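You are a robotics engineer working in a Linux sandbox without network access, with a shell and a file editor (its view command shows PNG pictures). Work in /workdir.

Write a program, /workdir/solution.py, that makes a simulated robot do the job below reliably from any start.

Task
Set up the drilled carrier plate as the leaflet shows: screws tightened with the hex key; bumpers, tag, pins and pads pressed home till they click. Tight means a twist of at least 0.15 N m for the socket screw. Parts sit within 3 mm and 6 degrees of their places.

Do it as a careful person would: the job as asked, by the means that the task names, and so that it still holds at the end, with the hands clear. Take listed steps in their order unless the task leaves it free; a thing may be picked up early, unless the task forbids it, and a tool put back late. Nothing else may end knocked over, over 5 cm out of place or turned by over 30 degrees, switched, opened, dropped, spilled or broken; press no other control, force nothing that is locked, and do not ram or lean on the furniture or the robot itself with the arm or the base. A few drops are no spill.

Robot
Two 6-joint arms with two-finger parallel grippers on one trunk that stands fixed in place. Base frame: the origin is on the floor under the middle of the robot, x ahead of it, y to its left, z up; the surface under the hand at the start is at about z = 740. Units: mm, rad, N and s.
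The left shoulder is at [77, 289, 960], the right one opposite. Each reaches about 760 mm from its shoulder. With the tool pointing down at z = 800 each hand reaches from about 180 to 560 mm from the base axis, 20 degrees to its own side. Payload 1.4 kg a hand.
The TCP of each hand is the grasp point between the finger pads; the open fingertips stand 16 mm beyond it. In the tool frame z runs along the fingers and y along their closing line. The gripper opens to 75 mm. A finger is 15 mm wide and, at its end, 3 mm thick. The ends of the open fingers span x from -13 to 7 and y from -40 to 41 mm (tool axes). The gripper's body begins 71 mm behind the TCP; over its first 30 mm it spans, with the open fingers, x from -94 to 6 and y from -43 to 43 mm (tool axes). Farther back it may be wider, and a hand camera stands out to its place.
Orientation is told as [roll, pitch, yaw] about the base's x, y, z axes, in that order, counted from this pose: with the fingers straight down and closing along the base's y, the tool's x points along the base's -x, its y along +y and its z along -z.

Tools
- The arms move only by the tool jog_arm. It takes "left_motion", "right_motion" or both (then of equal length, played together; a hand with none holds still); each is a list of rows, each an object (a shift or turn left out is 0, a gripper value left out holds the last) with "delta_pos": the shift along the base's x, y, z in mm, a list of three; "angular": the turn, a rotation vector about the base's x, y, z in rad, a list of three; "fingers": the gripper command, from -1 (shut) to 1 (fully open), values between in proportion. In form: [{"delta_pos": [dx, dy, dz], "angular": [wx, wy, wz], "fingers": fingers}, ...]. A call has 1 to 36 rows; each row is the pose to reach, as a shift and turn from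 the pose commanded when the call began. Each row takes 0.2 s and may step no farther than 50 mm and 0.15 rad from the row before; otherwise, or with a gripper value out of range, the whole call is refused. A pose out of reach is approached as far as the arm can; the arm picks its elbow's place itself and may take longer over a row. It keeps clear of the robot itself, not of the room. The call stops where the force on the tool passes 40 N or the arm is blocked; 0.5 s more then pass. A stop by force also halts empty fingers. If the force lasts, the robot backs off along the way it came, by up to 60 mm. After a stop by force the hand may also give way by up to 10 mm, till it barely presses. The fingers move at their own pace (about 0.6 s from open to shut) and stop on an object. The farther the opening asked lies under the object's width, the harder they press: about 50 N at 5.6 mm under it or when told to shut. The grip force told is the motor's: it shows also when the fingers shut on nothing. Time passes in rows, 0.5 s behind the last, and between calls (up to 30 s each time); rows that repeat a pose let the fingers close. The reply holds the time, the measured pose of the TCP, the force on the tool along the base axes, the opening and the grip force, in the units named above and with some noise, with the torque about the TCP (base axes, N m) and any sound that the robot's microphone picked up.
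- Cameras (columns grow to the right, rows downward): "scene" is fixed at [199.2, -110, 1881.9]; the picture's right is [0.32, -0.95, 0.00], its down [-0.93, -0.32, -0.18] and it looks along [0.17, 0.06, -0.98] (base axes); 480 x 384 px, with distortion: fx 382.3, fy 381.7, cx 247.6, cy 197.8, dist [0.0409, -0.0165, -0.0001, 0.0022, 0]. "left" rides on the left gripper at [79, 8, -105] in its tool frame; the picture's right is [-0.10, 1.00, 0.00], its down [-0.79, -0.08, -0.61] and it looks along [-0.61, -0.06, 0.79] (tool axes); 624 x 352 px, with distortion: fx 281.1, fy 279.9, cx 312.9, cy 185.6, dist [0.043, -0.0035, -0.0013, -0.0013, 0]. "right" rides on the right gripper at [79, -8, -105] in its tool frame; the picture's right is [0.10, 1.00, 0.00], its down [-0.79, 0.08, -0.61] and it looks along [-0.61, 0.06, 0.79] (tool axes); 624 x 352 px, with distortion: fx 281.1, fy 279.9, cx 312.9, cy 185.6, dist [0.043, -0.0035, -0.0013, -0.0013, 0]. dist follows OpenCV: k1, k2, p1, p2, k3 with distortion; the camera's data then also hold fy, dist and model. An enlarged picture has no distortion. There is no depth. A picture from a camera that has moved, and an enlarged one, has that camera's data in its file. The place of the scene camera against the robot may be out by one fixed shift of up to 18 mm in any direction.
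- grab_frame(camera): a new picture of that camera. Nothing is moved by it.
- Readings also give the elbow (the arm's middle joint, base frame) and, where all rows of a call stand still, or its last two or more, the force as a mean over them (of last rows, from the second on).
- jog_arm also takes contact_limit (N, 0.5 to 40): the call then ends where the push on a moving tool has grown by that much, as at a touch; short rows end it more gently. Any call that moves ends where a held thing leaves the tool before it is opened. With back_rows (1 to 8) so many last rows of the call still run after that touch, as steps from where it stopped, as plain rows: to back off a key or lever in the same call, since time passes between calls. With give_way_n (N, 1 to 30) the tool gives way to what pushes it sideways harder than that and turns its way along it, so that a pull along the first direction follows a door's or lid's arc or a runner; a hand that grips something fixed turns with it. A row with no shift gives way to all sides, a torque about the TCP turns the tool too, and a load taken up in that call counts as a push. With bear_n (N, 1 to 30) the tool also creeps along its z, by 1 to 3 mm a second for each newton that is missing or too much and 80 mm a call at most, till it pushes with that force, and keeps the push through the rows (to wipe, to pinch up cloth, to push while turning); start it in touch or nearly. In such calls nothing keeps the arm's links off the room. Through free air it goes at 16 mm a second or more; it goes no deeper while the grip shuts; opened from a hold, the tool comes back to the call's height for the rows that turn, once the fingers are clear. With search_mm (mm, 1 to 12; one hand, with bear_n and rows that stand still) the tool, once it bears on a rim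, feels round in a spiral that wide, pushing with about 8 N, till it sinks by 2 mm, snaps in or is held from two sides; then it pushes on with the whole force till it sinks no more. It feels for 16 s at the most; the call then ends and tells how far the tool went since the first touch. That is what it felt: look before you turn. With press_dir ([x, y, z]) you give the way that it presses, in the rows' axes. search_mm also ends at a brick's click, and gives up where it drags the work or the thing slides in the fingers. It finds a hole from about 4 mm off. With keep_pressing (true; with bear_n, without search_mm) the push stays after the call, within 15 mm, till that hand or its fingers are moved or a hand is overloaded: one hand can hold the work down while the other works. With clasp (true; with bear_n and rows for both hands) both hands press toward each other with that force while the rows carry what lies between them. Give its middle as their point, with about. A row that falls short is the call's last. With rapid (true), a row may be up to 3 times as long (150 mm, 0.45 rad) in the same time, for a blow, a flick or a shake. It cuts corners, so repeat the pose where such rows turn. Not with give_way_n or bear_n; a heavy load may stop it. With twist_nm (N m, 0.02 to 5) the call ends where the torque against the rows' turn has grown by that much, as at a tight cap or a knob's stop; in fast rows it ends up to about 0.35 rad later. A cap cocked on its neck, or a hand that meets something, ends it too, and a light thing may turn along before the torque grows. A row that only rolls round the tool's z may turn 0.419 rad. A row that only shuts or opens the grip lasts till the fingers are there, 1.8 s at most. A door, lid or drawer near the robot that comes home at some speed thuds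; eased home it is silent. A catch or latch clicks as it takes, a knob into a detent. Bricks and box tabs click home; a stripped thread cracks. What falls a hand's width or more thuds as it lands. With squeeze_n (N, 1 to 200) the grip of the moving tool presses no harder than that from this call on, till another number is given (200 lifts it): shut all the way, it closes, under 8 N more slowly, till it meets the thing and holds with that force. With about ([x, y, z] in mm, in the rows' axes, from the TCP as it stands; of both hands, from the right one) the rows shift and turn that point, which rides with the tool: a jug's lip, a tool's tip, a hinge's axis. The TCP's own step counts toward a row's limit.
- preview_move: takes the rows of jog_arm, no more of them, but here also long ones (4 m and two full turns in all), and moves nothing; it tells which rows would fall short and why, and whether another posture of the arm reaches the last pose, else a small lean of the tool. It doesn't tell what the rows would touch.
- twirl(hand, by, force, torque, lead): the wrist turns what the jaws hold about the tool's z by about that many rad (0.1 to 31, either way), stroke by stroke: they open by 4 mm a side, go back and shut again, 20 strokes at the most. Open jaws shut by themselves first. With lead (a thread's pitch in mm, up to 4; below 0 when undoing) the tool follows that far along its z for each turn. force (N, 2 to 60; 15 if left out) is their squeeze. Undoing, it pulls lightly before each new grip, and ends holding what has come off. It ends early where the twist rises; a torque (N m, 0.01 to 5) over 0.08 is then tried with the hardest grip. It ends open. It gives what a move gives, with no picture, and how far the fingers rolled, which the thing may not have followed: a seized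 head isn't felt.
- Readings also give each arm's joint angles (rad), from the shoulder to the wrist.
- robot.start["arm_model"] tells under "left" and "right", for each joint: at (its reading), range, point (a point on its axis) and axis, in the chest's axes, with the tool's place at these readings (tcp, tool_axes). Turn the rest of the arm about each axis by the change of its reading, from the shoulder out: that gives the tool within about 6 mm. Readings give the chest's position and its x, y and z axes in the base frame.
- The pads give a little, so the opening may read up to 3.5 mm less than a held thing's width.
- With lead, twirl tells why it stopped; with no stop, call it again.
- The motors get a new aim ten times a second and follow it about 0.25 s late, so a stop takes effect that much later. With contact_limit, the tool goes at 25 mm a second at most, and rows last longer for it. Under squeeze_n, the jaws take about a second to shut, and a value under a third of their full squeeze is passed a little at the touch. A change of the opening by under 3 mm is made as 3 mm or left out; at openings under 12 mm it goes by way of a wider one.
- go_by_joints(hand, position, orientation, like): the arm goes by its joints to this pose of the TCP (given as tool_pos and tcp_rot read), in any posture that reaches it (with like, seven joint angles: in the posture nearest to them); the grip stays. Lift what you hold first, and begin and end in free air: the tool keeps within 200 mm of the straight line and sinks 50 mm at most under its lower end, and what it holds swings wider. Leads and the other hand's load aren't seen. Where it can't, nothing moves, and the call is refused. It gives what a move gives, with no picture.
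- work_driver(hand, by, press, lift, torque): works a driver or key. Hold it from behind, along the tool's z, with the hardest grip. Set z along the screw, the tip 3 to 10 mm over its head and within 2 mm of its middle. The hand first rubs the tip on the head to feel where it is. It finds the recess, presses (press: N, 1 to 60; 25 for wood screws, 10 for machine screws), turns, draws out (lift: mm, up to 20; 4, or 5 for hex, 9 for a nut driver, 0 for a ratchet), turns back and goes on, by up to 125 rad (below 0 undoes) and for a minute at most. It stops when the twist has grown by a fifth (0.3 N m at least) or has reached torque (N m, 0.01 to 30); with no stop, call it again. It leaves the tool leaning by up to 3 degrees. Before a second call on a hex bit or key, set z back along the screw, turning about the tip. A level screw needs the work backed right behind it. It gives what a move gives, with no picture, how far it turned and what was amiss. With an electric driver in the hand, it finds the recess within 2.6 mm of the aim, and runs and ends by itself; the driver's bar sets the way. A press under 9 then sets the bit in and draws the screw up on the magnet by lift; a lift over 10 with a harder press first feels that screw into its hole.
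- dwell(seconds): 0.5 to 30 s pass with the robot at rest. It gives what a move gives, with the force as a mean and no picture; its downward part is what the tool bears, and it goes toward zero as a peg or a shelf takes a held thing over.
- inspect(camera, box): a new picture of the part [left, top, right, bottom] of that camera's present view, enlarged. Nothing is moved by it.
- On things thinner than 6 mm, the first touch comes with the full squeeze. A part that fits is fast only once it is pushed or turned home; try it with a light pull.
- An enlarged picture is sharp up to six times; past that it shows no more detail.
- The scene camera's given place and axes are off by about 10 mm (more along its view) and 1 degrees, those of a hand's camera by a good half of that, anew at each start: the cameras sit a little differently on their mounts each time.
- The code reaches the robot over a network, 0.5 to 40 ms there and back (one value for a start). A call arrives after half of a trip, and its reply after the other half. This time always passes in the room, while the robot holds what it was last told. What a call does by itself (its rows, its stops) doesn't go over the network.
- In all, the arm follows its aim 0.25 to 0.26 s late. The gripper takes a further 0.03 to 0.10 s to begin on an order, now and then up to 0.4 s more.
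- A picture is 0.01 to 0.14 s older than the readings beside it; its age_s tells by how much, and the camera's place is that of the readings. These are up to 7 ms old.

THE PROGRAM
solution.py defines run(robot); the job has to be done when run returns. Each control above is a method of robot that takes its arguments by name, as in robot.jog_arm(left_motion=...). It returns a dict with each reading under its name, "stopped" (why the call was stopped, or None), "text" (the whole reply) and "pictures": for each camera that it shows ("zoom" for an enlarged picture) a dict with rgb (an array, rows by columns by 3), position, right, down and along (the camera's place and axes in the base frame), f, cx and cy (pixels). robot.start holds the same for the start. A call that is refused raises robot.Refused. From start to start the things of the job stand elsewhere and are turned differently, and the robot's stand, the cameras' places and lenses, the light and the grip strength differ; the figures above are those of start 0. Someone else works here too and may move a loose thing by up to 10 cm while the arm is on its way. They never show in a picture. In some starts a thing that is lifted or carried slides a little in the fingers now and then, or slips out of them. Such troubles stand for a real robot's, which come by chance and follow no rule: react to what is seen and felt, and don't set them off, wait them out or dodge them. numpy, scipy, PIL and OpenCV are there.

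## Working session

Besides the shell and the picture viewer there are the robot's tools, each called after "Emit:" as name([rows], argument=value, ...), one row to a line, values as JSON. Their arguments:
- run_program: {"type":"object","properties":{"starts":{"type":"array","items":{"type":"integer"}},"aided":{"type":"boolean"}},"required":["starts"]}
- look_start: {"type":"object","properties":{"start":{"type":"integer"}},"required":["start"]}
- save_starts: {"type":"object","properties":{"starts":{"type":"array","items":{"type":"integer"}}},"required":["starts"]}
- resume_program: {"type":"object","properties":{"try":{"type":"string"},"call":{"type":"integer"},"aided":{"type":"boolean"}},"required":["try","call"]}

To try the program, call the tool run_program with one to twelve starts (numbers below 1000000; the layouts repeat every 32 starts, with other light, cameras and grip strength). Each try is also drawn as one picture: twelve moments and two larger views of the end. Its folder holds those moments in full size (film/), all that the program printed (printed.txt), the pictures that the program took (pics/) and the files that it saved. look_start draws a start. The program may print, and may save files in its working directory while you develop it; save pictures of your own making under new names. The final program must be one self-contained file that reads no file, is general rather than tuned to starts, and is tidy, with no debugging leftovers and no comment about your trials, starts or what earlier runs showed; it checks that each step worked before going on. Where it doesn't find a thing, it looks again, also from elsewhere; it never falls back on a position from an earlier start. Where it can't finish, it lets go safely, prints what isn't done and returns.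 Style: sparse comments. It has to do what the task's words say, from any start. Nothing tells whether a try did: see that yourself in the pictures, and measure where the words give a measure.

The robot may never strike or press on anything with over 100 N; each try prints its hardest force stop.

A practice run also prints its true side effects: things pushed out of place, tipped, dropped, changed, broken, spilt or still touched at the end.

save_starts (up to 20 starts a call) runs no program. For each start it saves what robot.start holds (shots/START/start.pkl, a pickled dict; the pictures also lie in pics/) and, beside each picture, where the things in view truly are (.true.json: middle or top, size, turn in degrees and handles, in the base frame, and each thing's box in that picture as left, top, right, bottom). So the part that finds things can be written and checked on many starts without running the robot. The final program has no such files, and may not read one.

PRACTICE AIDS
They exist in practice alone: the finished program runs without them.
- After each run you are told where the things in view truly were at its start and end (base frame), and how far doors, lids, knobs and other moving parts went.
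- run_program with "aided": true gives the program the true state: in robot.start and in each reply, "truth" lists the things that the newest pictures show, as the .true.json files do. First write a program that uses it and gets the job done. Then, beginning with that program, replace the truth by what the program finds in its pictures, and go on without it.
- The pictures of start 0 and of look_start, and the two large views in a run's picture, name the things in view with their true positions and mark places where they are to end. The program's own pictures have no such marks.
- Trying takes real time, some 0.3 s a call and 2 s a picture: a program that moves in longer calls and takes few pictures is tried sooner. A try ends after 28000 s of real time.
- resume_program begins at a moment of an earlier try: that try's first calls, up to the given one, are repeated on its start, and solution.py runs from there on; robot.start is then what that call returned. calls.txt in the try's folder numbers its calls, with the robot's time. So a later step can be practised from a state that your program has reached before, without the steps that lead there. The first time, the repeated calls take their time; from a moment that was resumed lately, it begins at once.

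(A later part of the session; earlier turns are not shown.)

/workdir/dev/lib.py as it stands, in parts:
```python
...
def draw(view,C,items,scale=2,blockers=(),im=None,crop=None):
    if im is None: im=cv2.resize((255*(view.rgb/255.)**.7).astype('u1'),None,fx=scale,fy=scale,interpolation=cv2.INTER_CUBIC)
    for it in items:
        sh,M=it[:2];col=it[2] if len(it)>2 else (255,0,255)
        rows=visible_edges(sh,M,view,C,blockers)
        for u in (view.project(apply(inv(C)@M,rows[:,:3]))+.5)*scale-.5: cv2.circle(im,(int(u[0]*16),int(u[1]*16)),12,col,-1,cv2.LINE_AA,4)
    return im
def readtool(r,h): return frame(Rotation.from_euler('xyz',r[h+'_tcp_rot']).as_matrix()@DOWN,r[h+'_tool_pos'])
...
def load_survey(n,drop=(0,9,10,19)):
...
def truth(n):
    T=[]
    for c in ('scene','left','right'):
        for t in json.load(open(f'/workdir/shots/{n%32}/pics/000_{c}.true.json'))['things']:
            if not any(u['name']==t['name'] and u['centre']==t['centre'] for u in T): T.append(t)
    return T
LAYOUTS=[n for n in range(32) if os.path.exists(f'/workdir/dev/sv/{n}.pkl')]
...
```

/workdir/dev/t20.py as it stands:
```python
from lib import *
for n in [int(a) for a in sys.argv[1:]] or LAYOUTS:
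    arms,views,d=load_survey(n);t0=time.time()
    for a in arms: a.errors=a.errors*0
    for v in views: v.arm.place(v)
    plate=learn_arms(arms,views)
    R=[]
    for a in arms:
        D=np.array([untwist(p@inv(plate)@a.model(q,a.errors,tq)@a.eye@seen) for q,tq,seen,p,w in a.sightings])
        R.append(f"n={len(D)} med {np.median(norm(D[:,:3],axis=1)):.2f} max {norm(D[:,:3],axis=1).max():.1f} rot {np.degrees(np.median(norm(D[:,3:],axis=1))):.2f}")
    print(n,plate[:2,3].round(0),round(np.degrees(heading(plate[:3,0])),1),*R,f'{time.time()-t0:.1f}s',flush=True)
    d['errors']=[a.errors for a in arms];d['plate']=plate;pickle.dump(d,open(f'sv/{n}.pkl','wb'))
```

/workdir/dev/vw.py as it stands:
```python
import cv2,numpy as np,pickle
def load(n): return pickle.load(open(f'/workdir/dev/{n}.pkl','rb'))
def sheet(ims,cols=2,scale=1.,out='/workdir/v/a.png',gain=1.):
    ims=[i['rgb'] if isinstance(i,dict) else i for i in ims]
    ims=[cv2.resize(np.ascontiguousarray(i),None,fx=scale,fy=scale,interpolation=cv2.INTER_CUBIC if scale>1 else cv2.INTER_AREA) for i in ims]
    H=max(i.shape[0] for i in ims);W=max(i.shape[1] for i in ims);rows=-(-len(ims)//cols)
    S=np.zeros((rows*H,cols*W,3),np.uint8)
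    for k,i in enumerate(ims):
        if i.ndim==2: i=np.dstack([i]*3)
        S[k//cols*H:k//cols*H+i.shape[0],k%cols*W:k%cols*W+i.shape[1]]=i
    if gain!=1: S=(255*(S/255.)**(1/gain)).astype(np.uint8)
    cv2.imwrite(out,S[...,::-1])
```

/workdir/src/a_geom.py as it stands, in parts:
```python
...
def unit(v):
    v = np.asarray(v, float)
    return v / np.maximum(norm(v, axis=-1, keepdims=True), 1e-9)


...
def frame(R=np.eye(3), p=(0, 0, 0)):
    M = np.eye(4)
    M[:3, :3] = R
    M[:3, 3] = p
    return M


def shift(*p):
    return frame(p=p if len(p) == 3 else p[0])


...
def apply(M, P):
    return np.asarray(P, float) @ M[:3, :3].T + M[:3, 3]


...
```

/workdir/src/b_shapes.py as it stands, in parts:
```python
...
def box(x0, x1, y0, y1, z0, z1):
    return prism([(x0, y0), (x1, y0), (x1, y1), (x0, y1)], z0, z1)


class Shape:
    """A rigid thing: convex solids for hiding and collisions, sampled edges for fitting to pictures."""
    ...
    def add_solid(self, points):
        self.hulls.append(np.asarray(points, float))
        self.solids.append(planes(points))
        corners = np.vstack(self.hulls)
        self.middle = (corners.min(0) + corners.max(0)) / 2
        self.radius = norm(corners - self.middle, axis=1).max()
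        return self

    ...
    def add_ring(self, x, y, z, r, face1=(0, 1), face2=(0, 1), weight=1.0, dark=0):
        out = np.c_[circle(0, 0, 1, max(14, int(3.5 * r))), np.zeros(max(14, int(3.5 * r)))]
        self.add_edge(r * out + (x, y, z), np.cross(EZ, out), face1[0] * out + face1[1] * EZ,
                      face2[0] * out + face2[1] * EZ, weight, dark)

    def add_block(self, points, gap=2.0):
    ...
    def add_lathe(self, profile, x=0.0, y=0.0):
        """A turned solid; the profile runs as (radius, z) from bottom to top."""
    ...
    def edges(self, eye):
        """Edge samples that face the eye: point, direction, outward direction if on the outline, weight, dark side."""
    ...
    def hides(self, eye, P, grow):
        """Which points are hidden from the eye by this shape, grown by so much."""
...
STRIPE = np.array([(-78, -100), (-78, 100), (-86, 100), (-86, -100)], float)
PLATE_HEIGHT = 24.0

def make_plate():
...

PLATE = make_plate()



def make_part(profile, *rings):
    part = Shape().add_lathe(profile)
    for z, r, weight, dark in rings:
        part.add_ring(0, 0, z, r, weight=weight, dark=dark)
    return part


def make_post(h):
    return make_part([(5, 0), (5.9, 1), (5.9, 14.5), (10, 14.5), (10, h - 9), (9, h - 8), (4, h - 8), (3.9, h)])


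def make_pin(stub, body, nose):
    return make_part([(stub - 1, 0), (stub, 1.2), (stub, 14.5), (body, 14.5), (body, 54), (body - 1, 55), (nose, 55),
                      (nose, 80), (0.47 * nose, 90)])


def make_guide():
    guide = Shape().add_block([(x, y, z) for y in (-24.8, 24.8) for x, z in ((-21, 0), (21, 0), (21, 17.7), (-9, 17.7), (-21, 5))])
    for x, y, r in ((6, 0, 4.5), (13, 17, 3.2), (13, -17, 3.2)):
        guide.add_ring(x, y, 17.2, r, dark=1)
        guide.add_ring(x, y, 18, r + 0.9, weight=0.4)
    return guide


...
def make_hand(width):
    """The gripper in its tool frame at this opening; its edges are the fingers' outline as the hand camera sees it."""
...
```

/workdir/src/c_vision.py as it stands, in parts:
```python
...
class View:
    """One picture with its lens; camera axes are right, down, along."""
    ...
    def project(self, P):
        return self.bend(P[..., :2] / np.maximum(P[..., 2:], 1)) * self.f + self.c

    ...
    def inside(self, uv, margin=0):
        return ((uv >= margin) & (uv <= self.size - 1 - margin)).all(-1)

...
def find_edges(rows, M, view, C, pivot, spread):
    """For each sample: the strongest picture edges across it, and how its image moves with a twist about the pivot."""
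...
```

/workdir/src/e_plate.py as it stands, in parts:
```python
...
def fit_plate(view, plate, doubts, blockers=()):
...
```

View /workdir/v/a.png

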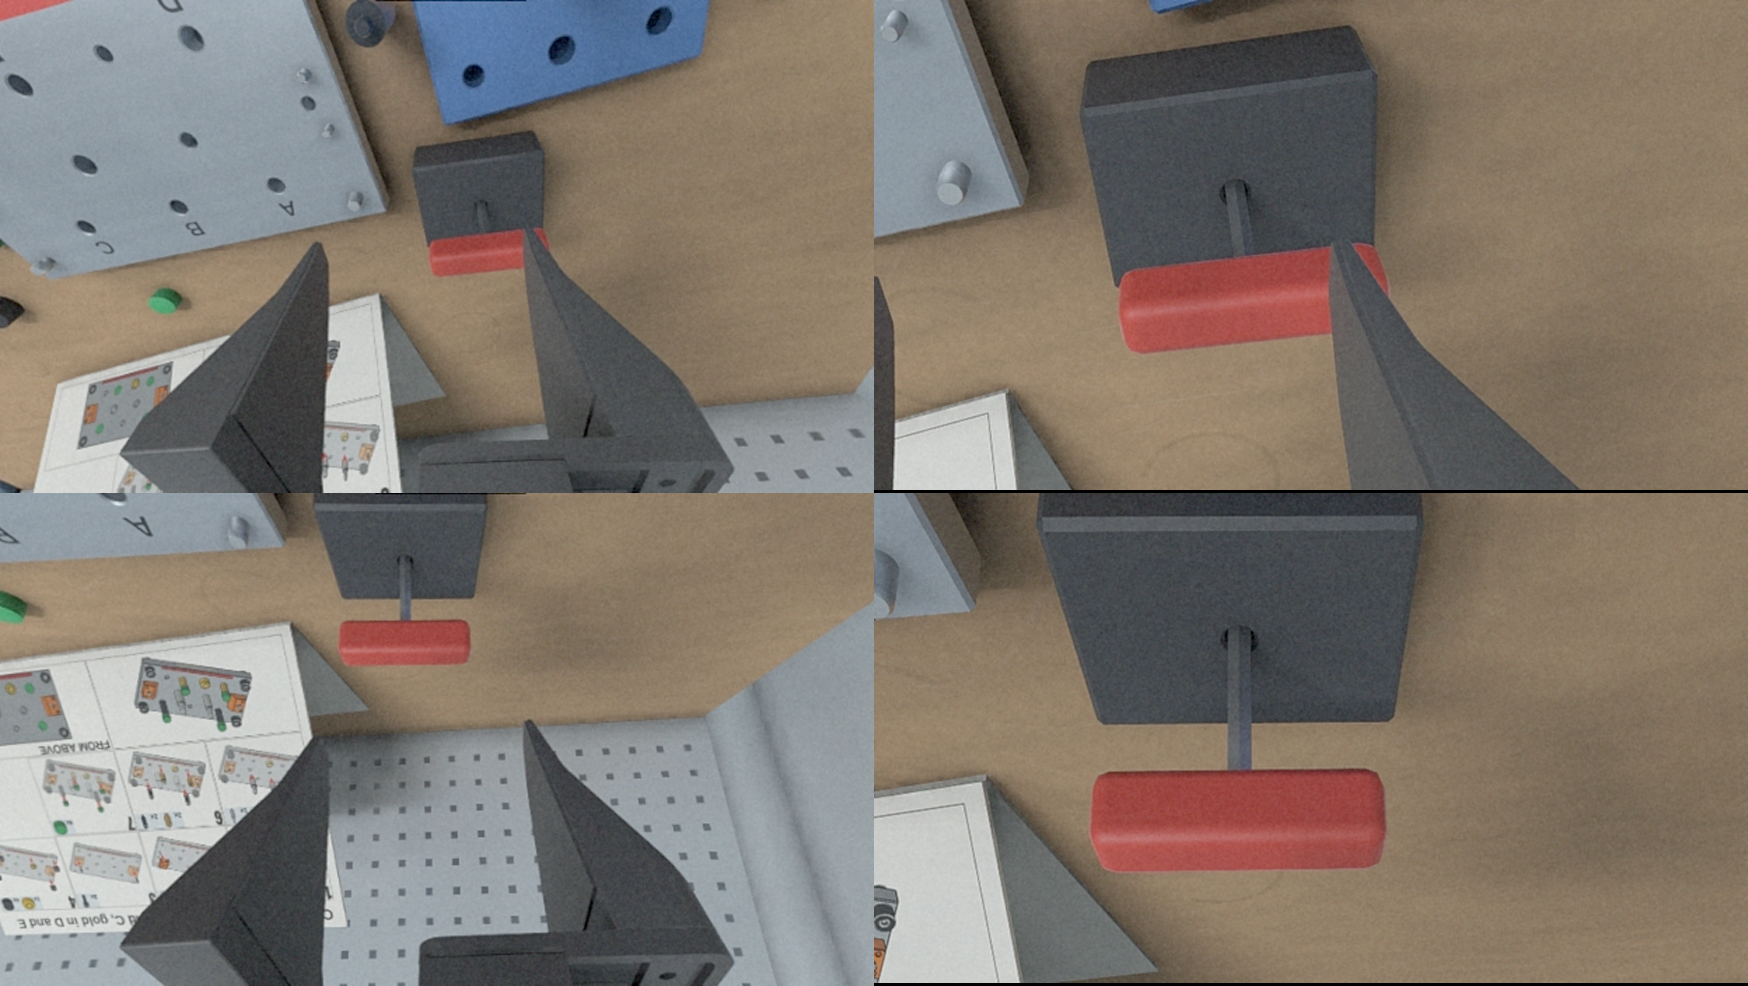

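```bash
cd /workdir; python3 - <<'E'
s=open('src/b_shapes.py').read()
s=s.replace("PLATE = make_plate()\n\n\n\n","PLATE = make_plate()\n\n\n")
s+='''

class Kind:
    def __init__(self, name, colour, count, shape, **more):
        self.name, self.colour, self.count, self.shape = name, colour, count, shape
        self.height = max(hull[:, 2].max() for hull in shape.hulls)
        self.__dict__.update(more)


GUIDE = Kind('end guide', 'orange', 2, make_guide())
SCREW = Kind('screw', 'black', 2, make_part([(3.2, 0), (3.9, 0.8), (3.9, 25), (6.5, 25), (6.5, 32.2), (5.8, 33)]))
TAG = Kind('tag', 'yellow', 1, make_part([(3, 0), (4, 1), (4, 10), (14, 10), (14, 21), (12, 23)], (23, 8, 1, 1), (23, 6, 1, -1)))
BUMPER = Kind('bumper', 'black', 4, make_part([(14, 0), (14, 18)], (18, 6.2, 0.5, 0), (17, 5.1, 0.7, 1)))
THIN_PIN = Kind('thin pin', 'steel', 1, make_pin(5, 10, 6))
THICK_PIN = Kind('thick pin', 'steel', 1, make_pin(7, 12, 8))
SHORT_POST = Kind('gold post', 'gold', 2, make_post(53))
TALL_POST = Kind('black post', 'black', 2, make_post(73))
PAD = Kind('pad', 'green', 4, make_part([(12, 0), (12, 13.5), (11, 14.5)]))
PARTS = (GUIDE, SCREW, TAG, BUMPER, THIN_PIN, THICK_PIN, SHORT_POST, TALL_POST, PAD)
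'''
open('src/b_shapes.py','w').write(s)
E
cd dev; cat >> lib.py <<'E'
TRUE={'end guide':GUIDE,'socket screw':SCREW,'round data tag':TAG,'corner bumper':BUMPER,'thin locating pin':THIN_PIN,'thick locating pin':THICK_PIN,'short rest post':SHORT_POST,'tall rest post':TALL_POST,'rest pad':PAD}
def gauge(plate): return plate@inv(shift(*(plate[:2,3]/50).round()*50,764))
def mask_of(v,items,solid=None):
    m=np.zeros(v.size[::-1],'u1')
    for sh,M in items:
        for h in sh.hulls[:solid]:
            P=apply(inv(v.pose)@M,h)
            if P[:,2].min()>5: cv2.fillConvexPoly(m,cv2.convexHull((v.project(P).clip(-3000,3000)*8).astype('i4')),1,8,3)
    return m
E
cat > t23.py <<'E'
from lib import *
S={}
for n in LAYOUTS:
    arms,views,d=load_survey(n);plate=d['plate'];G=gauge(plate);items=[]
    for t in truth(n):
        k=TRUE.get(t['name'])
        if k and t['tilt']==0: items.append((k.name,k.shape,G@frame(rz(np.radians(t['yaw'])),(*t['centre'][:2],t['foot_top_z'][0]))))
    items+=[('tray',Shape().add_solid(box(-110,0,-410,-210,-17,-16)),plate),('plate',Shape().add_solid(box(-60,60,-110,110,-1,0)),plate),('table',Shape().add_solid(box(-200,170,-590,590,-25,-24)),plate)]
    for a in arms:
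        px={}
        for v in views:
            if v.arm is not a: continue
            used=cv2.dilate(mask_of(v,[(v.hand,v.tool)],5),np.ones((9,9),'u1'));im=cv2.GaussianBlur(v.rgb.astype('f4'),(0,0),.7)
            for name,sh,M in items:
                if name=='table':
                    X=np.mgrid[-200:170:7,-590:590:7,-24:-23].reshape(3,-1).T;X=X[(abs(X[:,1])>440)|(abs(X[:,0])>135)]
                    Q=apply(inv(v.pose)@plate,X);uv=v.project(Q);uv=uv[(Q[:,2]>30)&v.inside(uv,2)].astype(int);uv=uv[used[uv[:,1],uv[:,0]]==0]
                    px.setdefault(name,[]).append(im[uv[:,1],uv[:,0]]);continue
                m=mask_of(v,[(sh,M)]);px.setdefault(name,[]).append(im[(cv2.erode(m,np.ones((5,5),'u1'))>0)&(used==0)][::1 if name not in('tray','plate') else 20]);used|=m
        S[n,a.name]={k:np.vstack(p) for k,p in px.items()}
pickle.dump(S,open('colours.pkl','wb'))
def feat(p): l=np.log(p+3);return np.stack([l[...,0]-l[...,1],l[...,2]-l[...,1],l[...,1]],-1)
for ref in ('table','plate'):
  print(ref,np.mean([np.median(feat(s[ref]),0) for s in S.values()],0),np.std([np.median(feat(s[ref]),0) for s in S.values()],0))
  for k in S[0,'left']:
    F=[feat(s[k])-np.median(feat(s[ref]),0) for s in S.values() if k in s and len(s[k])>50]
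    med=np.array([np.median(f,0) for f in F]);A=np.vstack(F)
    print(f'{k:11s}',med.mean(0),'between',med.std(0),'p10',np.percentile(A,10,0),'p90',np.percentile(A,90,0))
E
python3 t23.py
```

```text
table [ 0.15 -0.27  4.46] [0.03 0.03 0.13]
black post  [-0.27  0.38 -1.2 ] between [0.04 0.04 0.09] p10 [-0.39  0.18 -1.48] p90 [-0.09  0.48 -0.78]
gold post   [ 0.08 -0.68 -0.37] between [0.04 0.09 0.08] p10 [-0.03 -1.06 -0.61] p90 [ 0.24 -0.31 -0.  ]
end guide   [ 0.38 -0.57 -0.05] between [0.02 0.08 0.1 ] p10 [ 0.31 -0.86 -0.54] p90 [ 0.46 -0.3   0.15]
pad         [-1.23 -0.2   0.21] between [0.07 0.01 0.06] p10 [-1.39 -0.27 -0.32] p90 [-0.92 -0.13  0.37]
thin pin    [-0.39  0.56 -0.27] between [0.04 0.05 0.07] p10 [-0.59  0.33 -0.53] p90 [-0.25  0.73  0.04]
tag         [-0.06 -0.85  0.24] between [0.01 0.09 0.1 ] p10 [-0.08 -1.2  -0.15] p90 [-0.03 -0.55  0.47]
bumper      [-0.28  0.37 -1.1 ] between [0.02 0.02 0.1 ] p10 [-0.35  0.27 -1.88] p90 [-0.17  0.42 -0.75]
tray        [-0.26  0.3   0.6 ] between [0.01 0.01 0.06] p10 [-0.28  0.29  0.5 ] p90 [-0.25  0.32  0.74]
plate       [-0.34  0.39  0.15] between [0.   0.01 0.05] p10 [-0.35  0.37  0.01] p90 [-0.32  0.4   0.26]
table       [0. 0. 0.] between [0. 0. 0.] p10 [-0.04 -0.02 -0.27] p90 [0.02 0.06 0.2 ]
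plate [-0.19  0.12  4.61] [0.03 0.03 0.15]
black post  [ 0.07 -0.01 -1.35] between [0.04 0.04 0.1 ] p10 [-0.05 -0.2  -1.65] p90 [ 0.25  0.09 -0.93]
gold post   [ 0.42 -1.06 -0.52] between [0.04 0.09 0.1 ] p10 [ 0.3  -1.45 -0.78] p90 [ 0.57 -0.69 -0.15]
end guide   [ 0.72 -0.96 -0.2 ] between [0.02 0.08 0.11] p10 [ 0.65 -1.24 -0.7 ] p90 [ 0.8  -0.68  0.01]
pad         [-0.89 -0.59  0.06] between [0.07 0.02 0.09] p10 [-1.05 -0.66 -0.47] p90 [-0.59 -0.52  0.24]
thin pin    [-0.06  0.18 -0.42] between [0.04 0.05 0.09] p10 [-0.26 -0.05 -0.69] p90 [ 0.09  0.34 -0.11]
tag         [ 0.28 -1.24  0.08] between [0.01 0.09 0.12] p10 [ 0.26 -1.59 -0.32] p90 [ 0.31 -0.93  0.34]
bumper      [ 0.06 -0.02 -1.25] between [0.02 0.01 0.11] p10 [-0.01 -0.12 -2.04] p90 [ 0.17  0.04 -0.9 ]
tray        [ 0.07 -0.08  0.45] between [0.01 0.   0.06] p10 [ 0.06 -0.09  0.35] p90 [ 0.08 -0.08  0.59]
plate       [0. 0. 0.] between [0. 0. 0.] p10 [-0.01 -0.01 -0.13] p90 [0.01 0.01 0.09]
table       [ 0.34 -0.39 -0.15] between [0.   0.01 0.05] p10 [ 0.3  -0.41 -0.44] p90 [ 0.35 -0.33  0.06]
```

```bash
cd /workdir/dev; export OMP_NUM_THREADS=1 OPENBLAS_NUM_THREADS=1; cat > pfit.py <<'E'
from lib import *
def pfit(build,p0,sd,shots,reach=(8,5,3,2,1.5,1.5),blockers=()):
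    p=np.array(p0,float);sd=np.array(sd,float)
    for r in reach:
        sh,M=build(p);A=[];b=[];W=[]
        alts=[build(p+1e-3*sd[k]*np.eye(len(p))[k]) for k in range(len(p))]
        for v,C in shots:
            eye=apply(inv(M),C[:3,3]);rows=sh.edges(eye);P=apply(inv(C)@M,rows[:,:3])
            ok=(P[:,2]>20)&v.inside(v.project(P),4)
            for o,N,g in [(sh,M,-.35),*([(v.hand,v.tool,2)] if hasattr(v,'tool') else []),*blockers]: ok&=~o.hides(apply(inv(N),C[:3,3]),apply(inv(N)@M,rows[:,:3]),g)
            if ok.sum()<8: continue
            alt=[a.edges(apply(inv(N),C[:3,3])) for a,N in alts]
            if any(len(a)!=len(rows) for a in alt): continue
            rows=rows[ok];uv=v.project(P[ok]);al=v.project(P[ok]+.05*rows[:,3:6]@(inv(C)@M)[:3,:3].T)-uv;ac=unit(al)[:,::-1]*(1,-1)
            J=np.stack([((v.project(apply(inv(C)@N,a[ok,:3]))-uv)*ac).sum(1)/1e-3 for a,(_,N) in zip(alt,alts)],1)
            _,where,st,w,blur=find_edges(rows,M,v,C,M,np.diag([r*r]*3+[0]*3))
            sc=v.f[0]/P[ok,2];like=st*np.exp(-.5*(where/(r*sc[:,None]+.5))**2);k=like.argmax(1);i=np.arange(len(k))
            A.append(J/sc[:,None]);b.append(where[i,k]/sc);W.append(like[i,k]*w)
        A,b,W=map(np.concatenate,(A,b,W));cov=np.linalg.inv((A.T*W)@A+np.eye(len(p)))
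        p=p+sd*(cov@((A.T*W)@b))
    return p,np.sqrt(np.diag(cov))*sd,W.mean()
E
cat > t24.py <<'E'
from pfit import *
def pl(plate,p,z=-24): return plate@frame(rz(p[2]),(p[0],p[1],z))
def rack(p):
    s=Shape().add_block(box(-p[3],p[3],-p[4],p[4],0,p[5]),4.3)
    for x,r in ((-p[6],p[8]),(0,p[9]),(p[6],p[10])):
        for y in (-p[7],0,p[7]): s.add_ring(x+p[11],y,p[5],r,dark=1)
    return s,pl(plate,p)
def blk(p): return Shape().add_block(box(-p[3],p[3],-p[4],p[4],0,p[5]),2.3),pl(plate,p)
def key(p): return Shape().add_block(box(-p[3],p[3],-p[4],p[4],p[5],p[6]),2.3),pl(plate,p)
def leaf(p): return Shape().add_block([(x,y,z) for y in (-p[3],p[3]) for x,z in ((0,0),(p[4],0),(p[5],p[6]))],7.7),pl(plate,p)
ims=[]
for n,R,B,Lf in ((4,(-22,257,0),(110,330,0),(222,-108,0)),(12,(-45,280,0),(153,292,-.15),(187,-18,0)),(27,(-37,259,.13),(112,280,0),(228,5,0))):
    arms,views,d=load_survey(n);plate=d['plate'];shots=[(v,v.pose) for v in views];items=[]
    for name,f,p0,sd in (('rack',rack,(*R,78,78,22,52,52,5,7,7,0),[5,5,.05]+[5]*5+[1,1,1,3]),('block',blk,(*B,33,45,35),[5,5,.05,5,5,5]),('key',key,(*B,9,38,80,100),[5,5,.05,5,5,9,9]),('tray',blk,(-58,-310,0,70,120,12),[5,5,.05,5,5,5]),('leaf',leaf,(*Lf,210,190,190,220),[5,5,.05,5,20,20,20])):
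        p,s,w=pfit(f,p0,sd,shots,(12,12,8,8,5,5,3,3,2,1.5,1.5) if name in('key','leaf') else (6,5,3,2,1.5,1.5));print(n,name,p,round(w,2));items.append(f(p))
    if n==4:
        for v in (views[1],views[5],views[11],views[18]): ims.append(draw(v,v.pose,items,1.5))
sheet(ims,2)
E
python3 t24.py
```

```text
4 rack [-22.1  256.65   0.01  78.38  80.03  16.33  52.38  54.16   4.4    7.96   6.71   0.28] 0.67
4 block [114.08 327.22   0.01  34.84  44.68  35.71] 0.61
4 key [115.5  328.43   0.02   7.75  34.4   83.26 101.21] 0.66
4 tray [ -59.44 -312.5    -0.     70.7   120.99    5.33] 0.67
4 leaf [ 226.63 -105.78    0.01  211.59  170.02  126.16  222.8 ] 0.75
12 rack [-45.63 280.    -0.    77.75  80.31  16.46  52.24  54.21   4.55   6.85   6.88   0.11] 0.69
12 block [157.16 293.03  -0.25  34.59  45.11  35.22] 0.57
12 key [158.13 293.76  -0.26   7.95  34.85  83.83 101.35] 0.57
12 tray [ -59.3  -312.85    0.     70.88  121.24    5.47] 0.67
12 leaf [188.28 -14.47   0.   211.53 218.9  145.25 232.4 ] 0.76
27 rack [-37.91 258.85   0.14  77.86  80.22  16.14  52.29  54.17   4.45   6.85   6.75   0.41] 0.69
27 block [118.56 272.59   0.05  35.06  45.16  35.3 ] 0.58
27 key [120.66 274.49   0.05   7.99  34.44  82.65 100.47] 0.64
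27 tray [ -58.97 -310.75    0.     71.15  119.8     4.47] 0.73
27 leaf [229.34   7.43  -0.   212.1  185.48 138.96 235.73] 0.76
```

View /workdir/v/a.png

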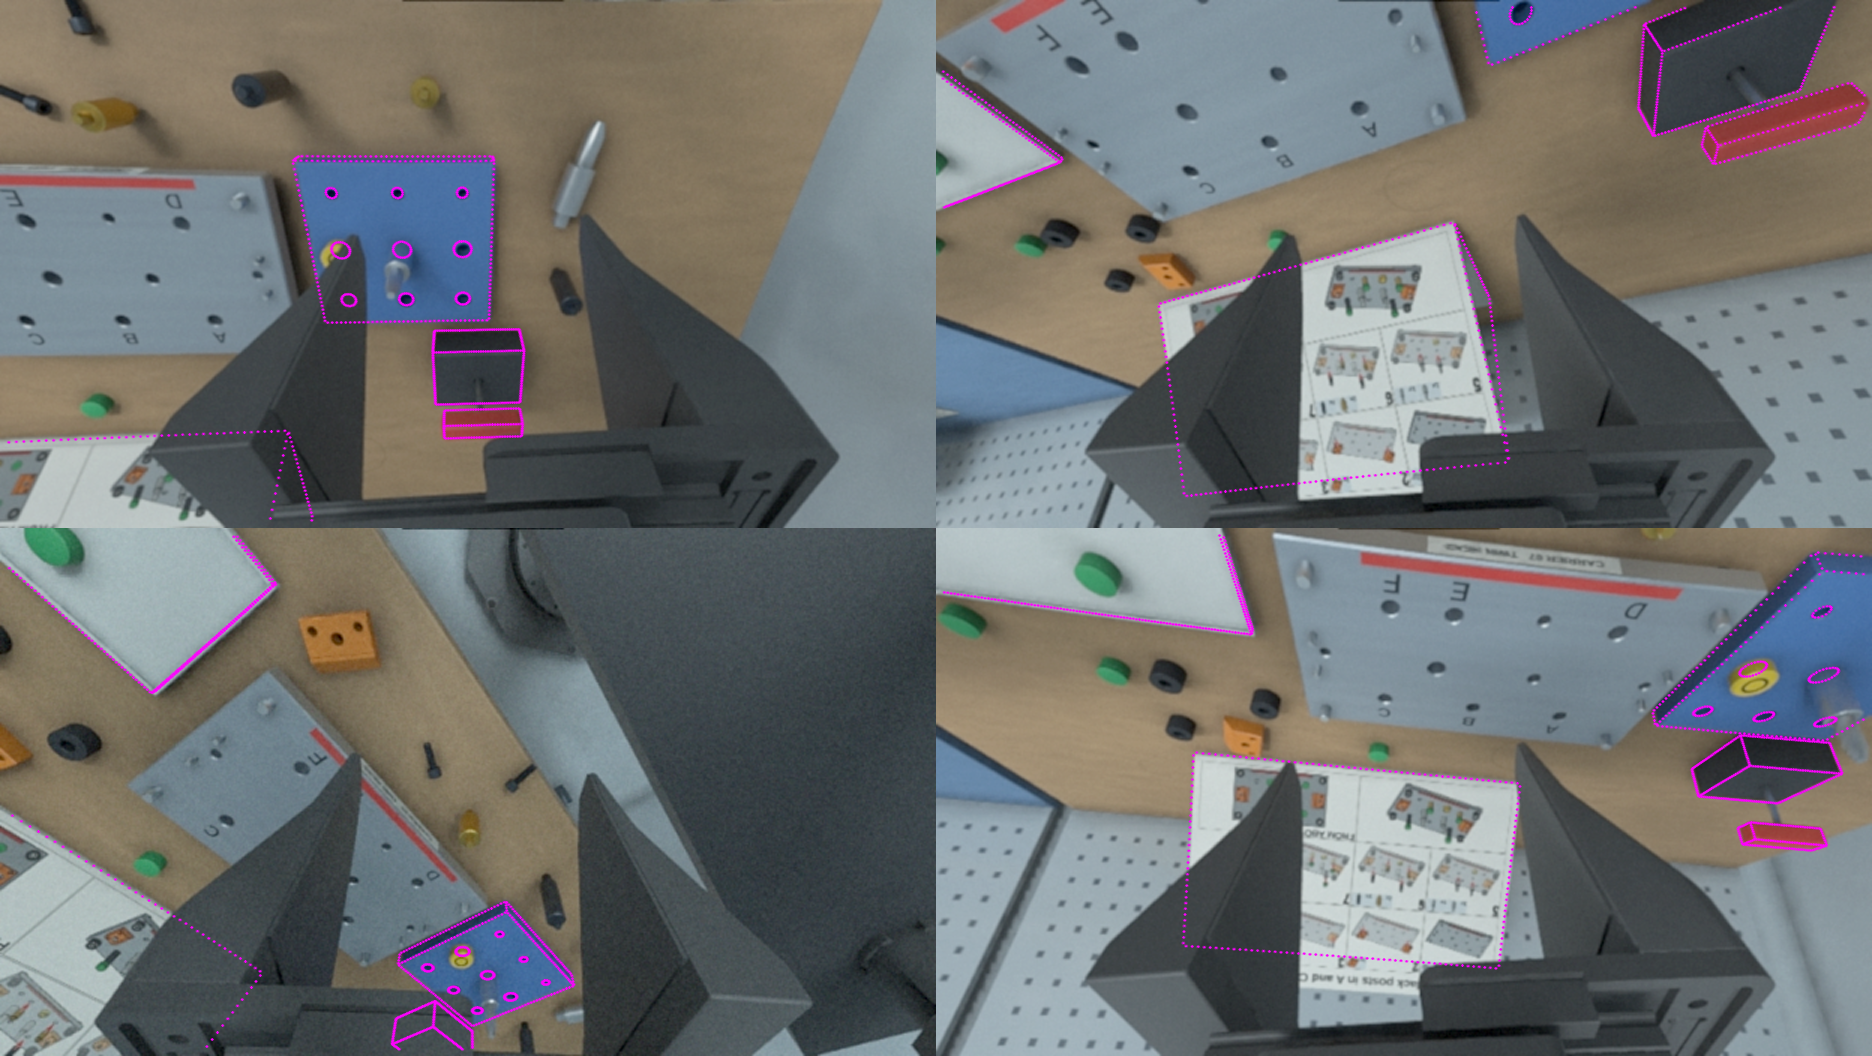

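```bash
cd /workdir/dev; export OMP_NUM_THREADS=1 OPENBLAS_NUM_THREADS=1; cat > t25.py <<'E'
from pfit import *
for n in (4,12,27,5,9,20):
    arms,views,d=load_survey(n);plate=d['plate'];shots=[(v,v.pose) for v in views];G=gauge(plate);out=[]
    for t in truth(n):
        k=TRUE.get(t['name'])
        if k in(PAD,GUIDE,TAG) and t['tilt']==0:
            M=G@frame(rz(np.radians(t['yaw'])+(0 if k is not GUIDE else 0)),(*t['centre'][:2],t['foot_top_z'][0]))
            if k is GUIDE: continue
            p,s,w=pfit(lambda p:(k.shape,shift(p)@M),(0,0,-3),(5,5,5),shots,(4,3,2,1.5,1.5));out.append(np.r_[apply(inv(plate),M[:3,3])[:2],p])
    print(n);print(np.array(out).round(1).T)
    p,s,w=pfit(lambda p:(Shape().add_block(box(-p[0],p[0],-p[1],p[1],-p[2],0),4.3),plate),(88,152,28),(1,1,4),shots,(3,3,2,1.5,1.5));print('plate',p)
E
python3 t25.py; grep -l carrier ../shots/*/pics/*.true.json | head -3; python3 - <<'E'
from lib import *
for n in range(32):
    for t in truth(n):
        if t['name'] not in TRUE or t['name']=='socket screw': print(n,t)
E
```

```text
4
[[  39.   174.   -32.    80.   -18. ]
 [-427.   -84.  -282.  -334.   202. ]
 [   0.8    0.7   -0.3    1.2   -0.6]
 [  -1.1   -0.2   -0.3   -0.3    0.2]
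 [  -3.9   -4.2   -3.8   -4.    -3.6]]
plate [ 87.34 151.48  20.82]
12
[[-163.    26.   133.  -165.  -159. ]
 [-419.  -455.   -85.  -225.   305. ]
 [  -0.3    1.2    0.3   -0.3   -0.5]
 [  -1.2   -2.1   -0.    -1.     0.5]
 [  -2.9   -4.1   -4.4   -4.2   -3.8]]
plate [ 87.28 151.31  20.44]
27
[[ -86.  -144.    82.  -142.  -163. ]
 [-511.  -147.  -277.  -487.   282. ]
 [   0.    -0.7   -0.     1.    -0.9]
 [  -0.2   -0.4    0.1    0.     0.6]
 [  -1.9   -4.3   -3.1   -2.7   -4.3]]
plate [ 87.33 151.54  21.31]
5
[[-172.  -143.   112.  -102. ]
 [-303.   -78.  -240.  -283. ]
 [  -0.7   -0.7    0.8   -1. ]
 [  -0.1   -0.7   -0.4    0.4]
 [  -3.8   -4.5   -4.2   -3.4]]
plate [ 87.16 151.49  20.69]
9
[[-156.  -184.    61.  -168. ]
 [  19.   -64.  -251.  -288. ]
 [  -0.8   -1.     0.5   -0.9]
 [   0.1   -0.6   -0.4   -0.4]
 [  -4.2   -4.1   -3.5   -3. ]]
plate [ 87.42 151.45  20.82]
20
[[-134.  -177.    44.    -7.  -193. ]
 [-167.   -85.  -381.  -278.   218. ]
 [  -0.5   -0.5    0.    -0.2   -0.9]
 [   0.1   -0.5   -0.6    0.1    0.5]
 [  -3.7   -4.4   -3.    -3.2   -4.6]]
plate [ 87.3  151.52  21.23]
10 {'name': 'socket screw', 'centre': [251.0, 462.0, 745.0], 'size': [13.0, 13.0, 33.0], 'yaw': 106.0, 'tilt': 82, 'foot_top_z': [735.0, 755.0], 'box': [148, 265, 160, 272]}
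```

```bash
cd /workdir; sed -i 's/PLATE_HEIGHT = 24.0/PLATE_HEIGHT = 28.0/' src/b_shapes.py; cd dev; sed -i 's/,764))/,768))/; s/z-764/z-768/' lib.py; sed -i 's/z=-24/z=-28/; s/78,78,22,/78,80,20,/; s/33,45,35)/35,45,39)/; s/9,38,80,100/8,35,87,105/; s/210,190,190,220/211,185,150,258/' t24.py; export OMP_NUM_THREADS=1 OPENBLAS_NUM_THREADS=1
(python3 t20.py 0 2 4 5 6 7 8 9 10 11 12 13 14 15 16 > /tmp/o1 &  python3 t20.py 17 18 19 20 21 22 23 24 25 26 27 29 30 31 > /tmp/o2; wait); head -4 /tmp/o1; python3 - <<'E'
from lib import *
E=np.array([e for n in LAYOUTS for e in pickle.load(open(f'sv/{n}.pkl','rb'))['errors']])/ERROR_DOUBT
print(E.mean(0));print(E.std(0))
E
python3 t24.py; cat t12.py
```

```text
0 [458.  39.] -1.5 n=15 med 0.98 max 3.1 rot 0.21 n=13 med 0.83 max 1.8 rot 0.25 15.6s
2 [504.  45.] -0.9 n=15 med 1.23 max 3.7 rot 0.29 n=12 med 1.18 max 5.9 rot 0.21 16.4s
4 [458.   5.] 1.1 n=13 med 1.28 max 2.9 rot 0.25 n=14 med 1.11 max 2.9 rot 0.24 16.5s
5 [544. 101.] 0.4 n=15 med 1.24 max 3.6 rot 0.24 n=13 med 2.01 max 3.5 rot 0.32 16.5s
[ 0.03 -0.24 -0.29  0.12 -0.03  0.15  0.26  0.68  1.51  0.8   0.    0.   -0.66 -0.21 -0.9   0.    0.55  0.01 -1.55 -0.07  0.45 -0.04]
[0.49 0.2  0.3  0.99 0.61 0.93 0.06 0.27 0.29 0.46 0.2  0.28 0.53 0.72 0.53 0.02 1.05 0.42 0.61 0.19 0.34 0.25]
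4 rack [-21.49 256.92   0.01  77.93  79.63  20.14  52.41  54.18   4.41   7.94   6.72  -0.19] 0.67
from lib import *
import base
par,H=pickle.load(open('t11.pkl','rb'));PL=pickle.load(open('plates.pkl','rb'))
ims=[]
for n,k in ((0,1),(19,5)):
    L=[p for p in load(f'ex4_{n}') if p['tag']=='touch'];X0,M=H[k];X=inv(M)@X0
    P=PL[n];P0=None
    for i,p in enumerate(L):
        v=View(p);T=readtool(p['read'],'left');C=T@X
        f=max((fit(PLATE,Q,[(v,C)],[6,6,6,.04,.04,.04],pivot=C,blockers=[(make_hand(0),T,1.5)]) for Q in (P,PL[n])),key=lambda f:f.score)
        f=fit(PLATE,f.pose,[(v,C)],[3,3,3,.02,.02,.02],pivot=C,blockers=[(make_hand(0),T,1.5)]);P=f.pose
        Tt=inv(P)@T
        if P0 is None or p['read']['t']-t0>8:P0=P
        t0=p['read']['t']
        e=P0@inv(P)@T
        print(n,i,round(f.score,2),'F',p['read']['left_wrist_force'],'tcp in plate',Tt[:3,3],'tips z',apply(Tt,[(6,0,16),(-6.5,0,16)])[:,2],'true-read',e[:3,3]-T[:3,3],np.degrees(rotvec(e@inv(T))))
        if i in(8,20): ims.append(draw(v,C,[(PLATE,P)],1.5))
sheet(ims,2)Traceback (most recent call last):
  File "/workdir/dev/t24.py", line 15, in <module>
    p,s,w=pfit(f,p0,sd,shots,(12,12,8,8,5,5,3,3,2,1.5,1.5) if name in('key','leaf') else (6,5,3,2,1.5,1.5));print(n,name,p,round(w,2));items.append(f(p))
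          ~~~~^^^^^^^^^^^^^^^^^^^^^^^^^^^^^^^^^^^^^^^^^^^^^^^^^^^^^^^^^^^^^^^^^^^^^^^^^^^^^^^^^^^^^^^^^^^^^
  File "/workdir/dev/pfit.py", line 19, in pfit
    A,b,W=map(np.concatenate,(A,b,W));cov=np.linalg.inv((A.T*W)@A+np.eye(len(p)))
    ^^^^^
ValueError: need at least one array to concatenate
```

```bash
cd /workdir/dev; export OMP_NUM_THREADS=1 OPENBLAS_NUM_THREADS=1; sed -i 's/p+1e-3\*sd/p+1e-5*sd/; s/sum(1)\/1e-3/sum(1)\/1e-5/' pfit.py; sed -i 's/35,45,39)/34.9,45.1,39.05)/' t24.py; python3 t24.py
cat > t26.py <<'E'
from pfit import *
par,H=pickle.load(open('t11.pkl','rb'));PL=pickle.load(open('plates.pkl','rb'))
shots=[]
for n,k in ((0,1),(19,5)):
    L=[p for p in load(f'ex4_{n}') if p['tag']=='touch'];X0,M=H[k];X=inv(M)@X0;P=PL[n]
    for i,p in enumerate(L):
        v=View(p);T=readtool(p['read'],'left');C=T@X
        f=max((fit(PLATE,Q,[(v,C)],[6,6,6,.04,.04,.04],pivot=C,blockers=[(make_hand(0),T,1.5)]) for Q in (P,PL[n])),key=lambda f:f.score)
        f=fit(PLATE,f.pose,[(v,C)],[3,3,3,.02,.02,.02],pivot=C,blockers=[(make_hand(0),T,1.5)]);P=f.pose
        if f.score>.6 and (i<3 or i%4==0): v.hand=make_hand(0);v.tool=inv(P)@T;shots.append((v,inv(P)@C))
for n in (4,12,27,5,9,20):
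    arms,views,d=load_survey(n)
    for v in views:
        f=fit_plate(v,d['plate'],((2,.01),(1.5,.01)))
        if f and v.tag=='cal': v.tool=inv(f.pose)@v.tool;shots.append((v,inv(f.pose)@v.pose))
def pegs(p,sx=(1,-1)):
    s=Shape()
    for a in (1,-1):
        for b in (1,-1): s.add_lathe([(p[2],0),(p[2],p[3]-.9),(p[2]-.9,p[3])],a*p[0],b*p[1])
    return s,np.eye(4)
for p0 in ((70,134,5.05,12),(17,136,3,10)):
    for S in (shots[:14],shots[14:]): print(pfit(pegs,p0,(2,2,1,3),S,(2,2,1.5,1,.8,.6)))
A=pfit(pegs,(70,134,5.05,12),(2,2,1,3),shots,(2,2,1.5,1,.8,.6))[0];B=pfit(pegs,(17,136,3,10),(2,2,1,3),shots,(2,2,1.5,1,.8,.6))[0];print(A,B)
ims=[]
for v,C in shots[1:14:4]:
    for X in ((70,134,6),(8,134,6)):
        u=v.project(apply(inv(C),X))
        if v.inside(u,40):
            im=draw(v,C,[pegs(A),pegs(B)],5);u=(u*5).astype(int);ims.append(im[u[1]-150:u[1]+150,u[0]-200:u[0]+200])
sheet(ims,3)
E
python3 t26.py
```

```text
4 rack [-21.49 256.92   0.01  77.93  79.63  20.14  52.41  54.18   4.41   7.94   6.72  -0.19] 0.67
4 block [115.72 328.49   0.02  34.24  44.51  38.95] 0.61
4 key [115.43 328.37   0.02   7.73  34.4   87.3  105.27] 0.66
4 tray [ -59.72 -308.06   -0.     70.35  119.76   10.11] 0.68
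4 leaf [ 231.53 -105.76    0.01  211.53  180.29  135.46  259.03] 0.68
12 rack [-45.36 280.31  -0.    77.55  79.56  20.38  52.25  54.27   4.55   6.86   6.89  -0.11] 0.69
12 block [159.05 294.07  -0.23  34.06  44.77  38.47] 0.59
12 key [158.1  293.74  -0.26   7.95  34.84  87.88 105.39] 0.57
12 tray [ -58.58 -310.26    0.     70.75  121.16    8.46] 0.67
12 leaf [192.72 -14.31   0.01 211.23 166.42 134.54 258.67] 0.69
27 rack [-37.54 259.2    0.14  77.61  79.79  19.98  52.32  54.21   4.45   6.85   6.75   0.08] 0.69
27 block [120.44 274.32   0.05  34.48  44.57  38.25] 0.61
27 key [120.61 274.44   0.05   7.99  34.45  86.7  104.51] 0.64
27 tray [ -58.95 -310.04    0.     70.82  120.32    8.98] 0.71
27 leaf [233.69   7.55  -0.   213.   170.85 139.72 257.46] 0.7
(array([ 70.23, 134.38,   4.68,  13.04]), array([0.06, 0.06, 0.04, 0.09]), np.float64(0.556292951116649))
(array([ 70.34, 134.33,   4.55,  12.77]), array([0.02, 0.02, 0.01, 0.03]), np.float64(0.4851658161231593))
(array([ 17.08, 136.59,   2.79,  11.01]), array([0.04, 0.04, 0.03, 0.06]), np.float64(0.5588908733654405))
(array([ 17.13, 136.23,   2.56,  11.  ]), array([0.02, 0.02, 0.01, 0.03]), np.float64(0.4675773349894569))
[ 70.32 134.32   4.56  12.81] [ 17.11 136.31   2.62  11.02]
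```

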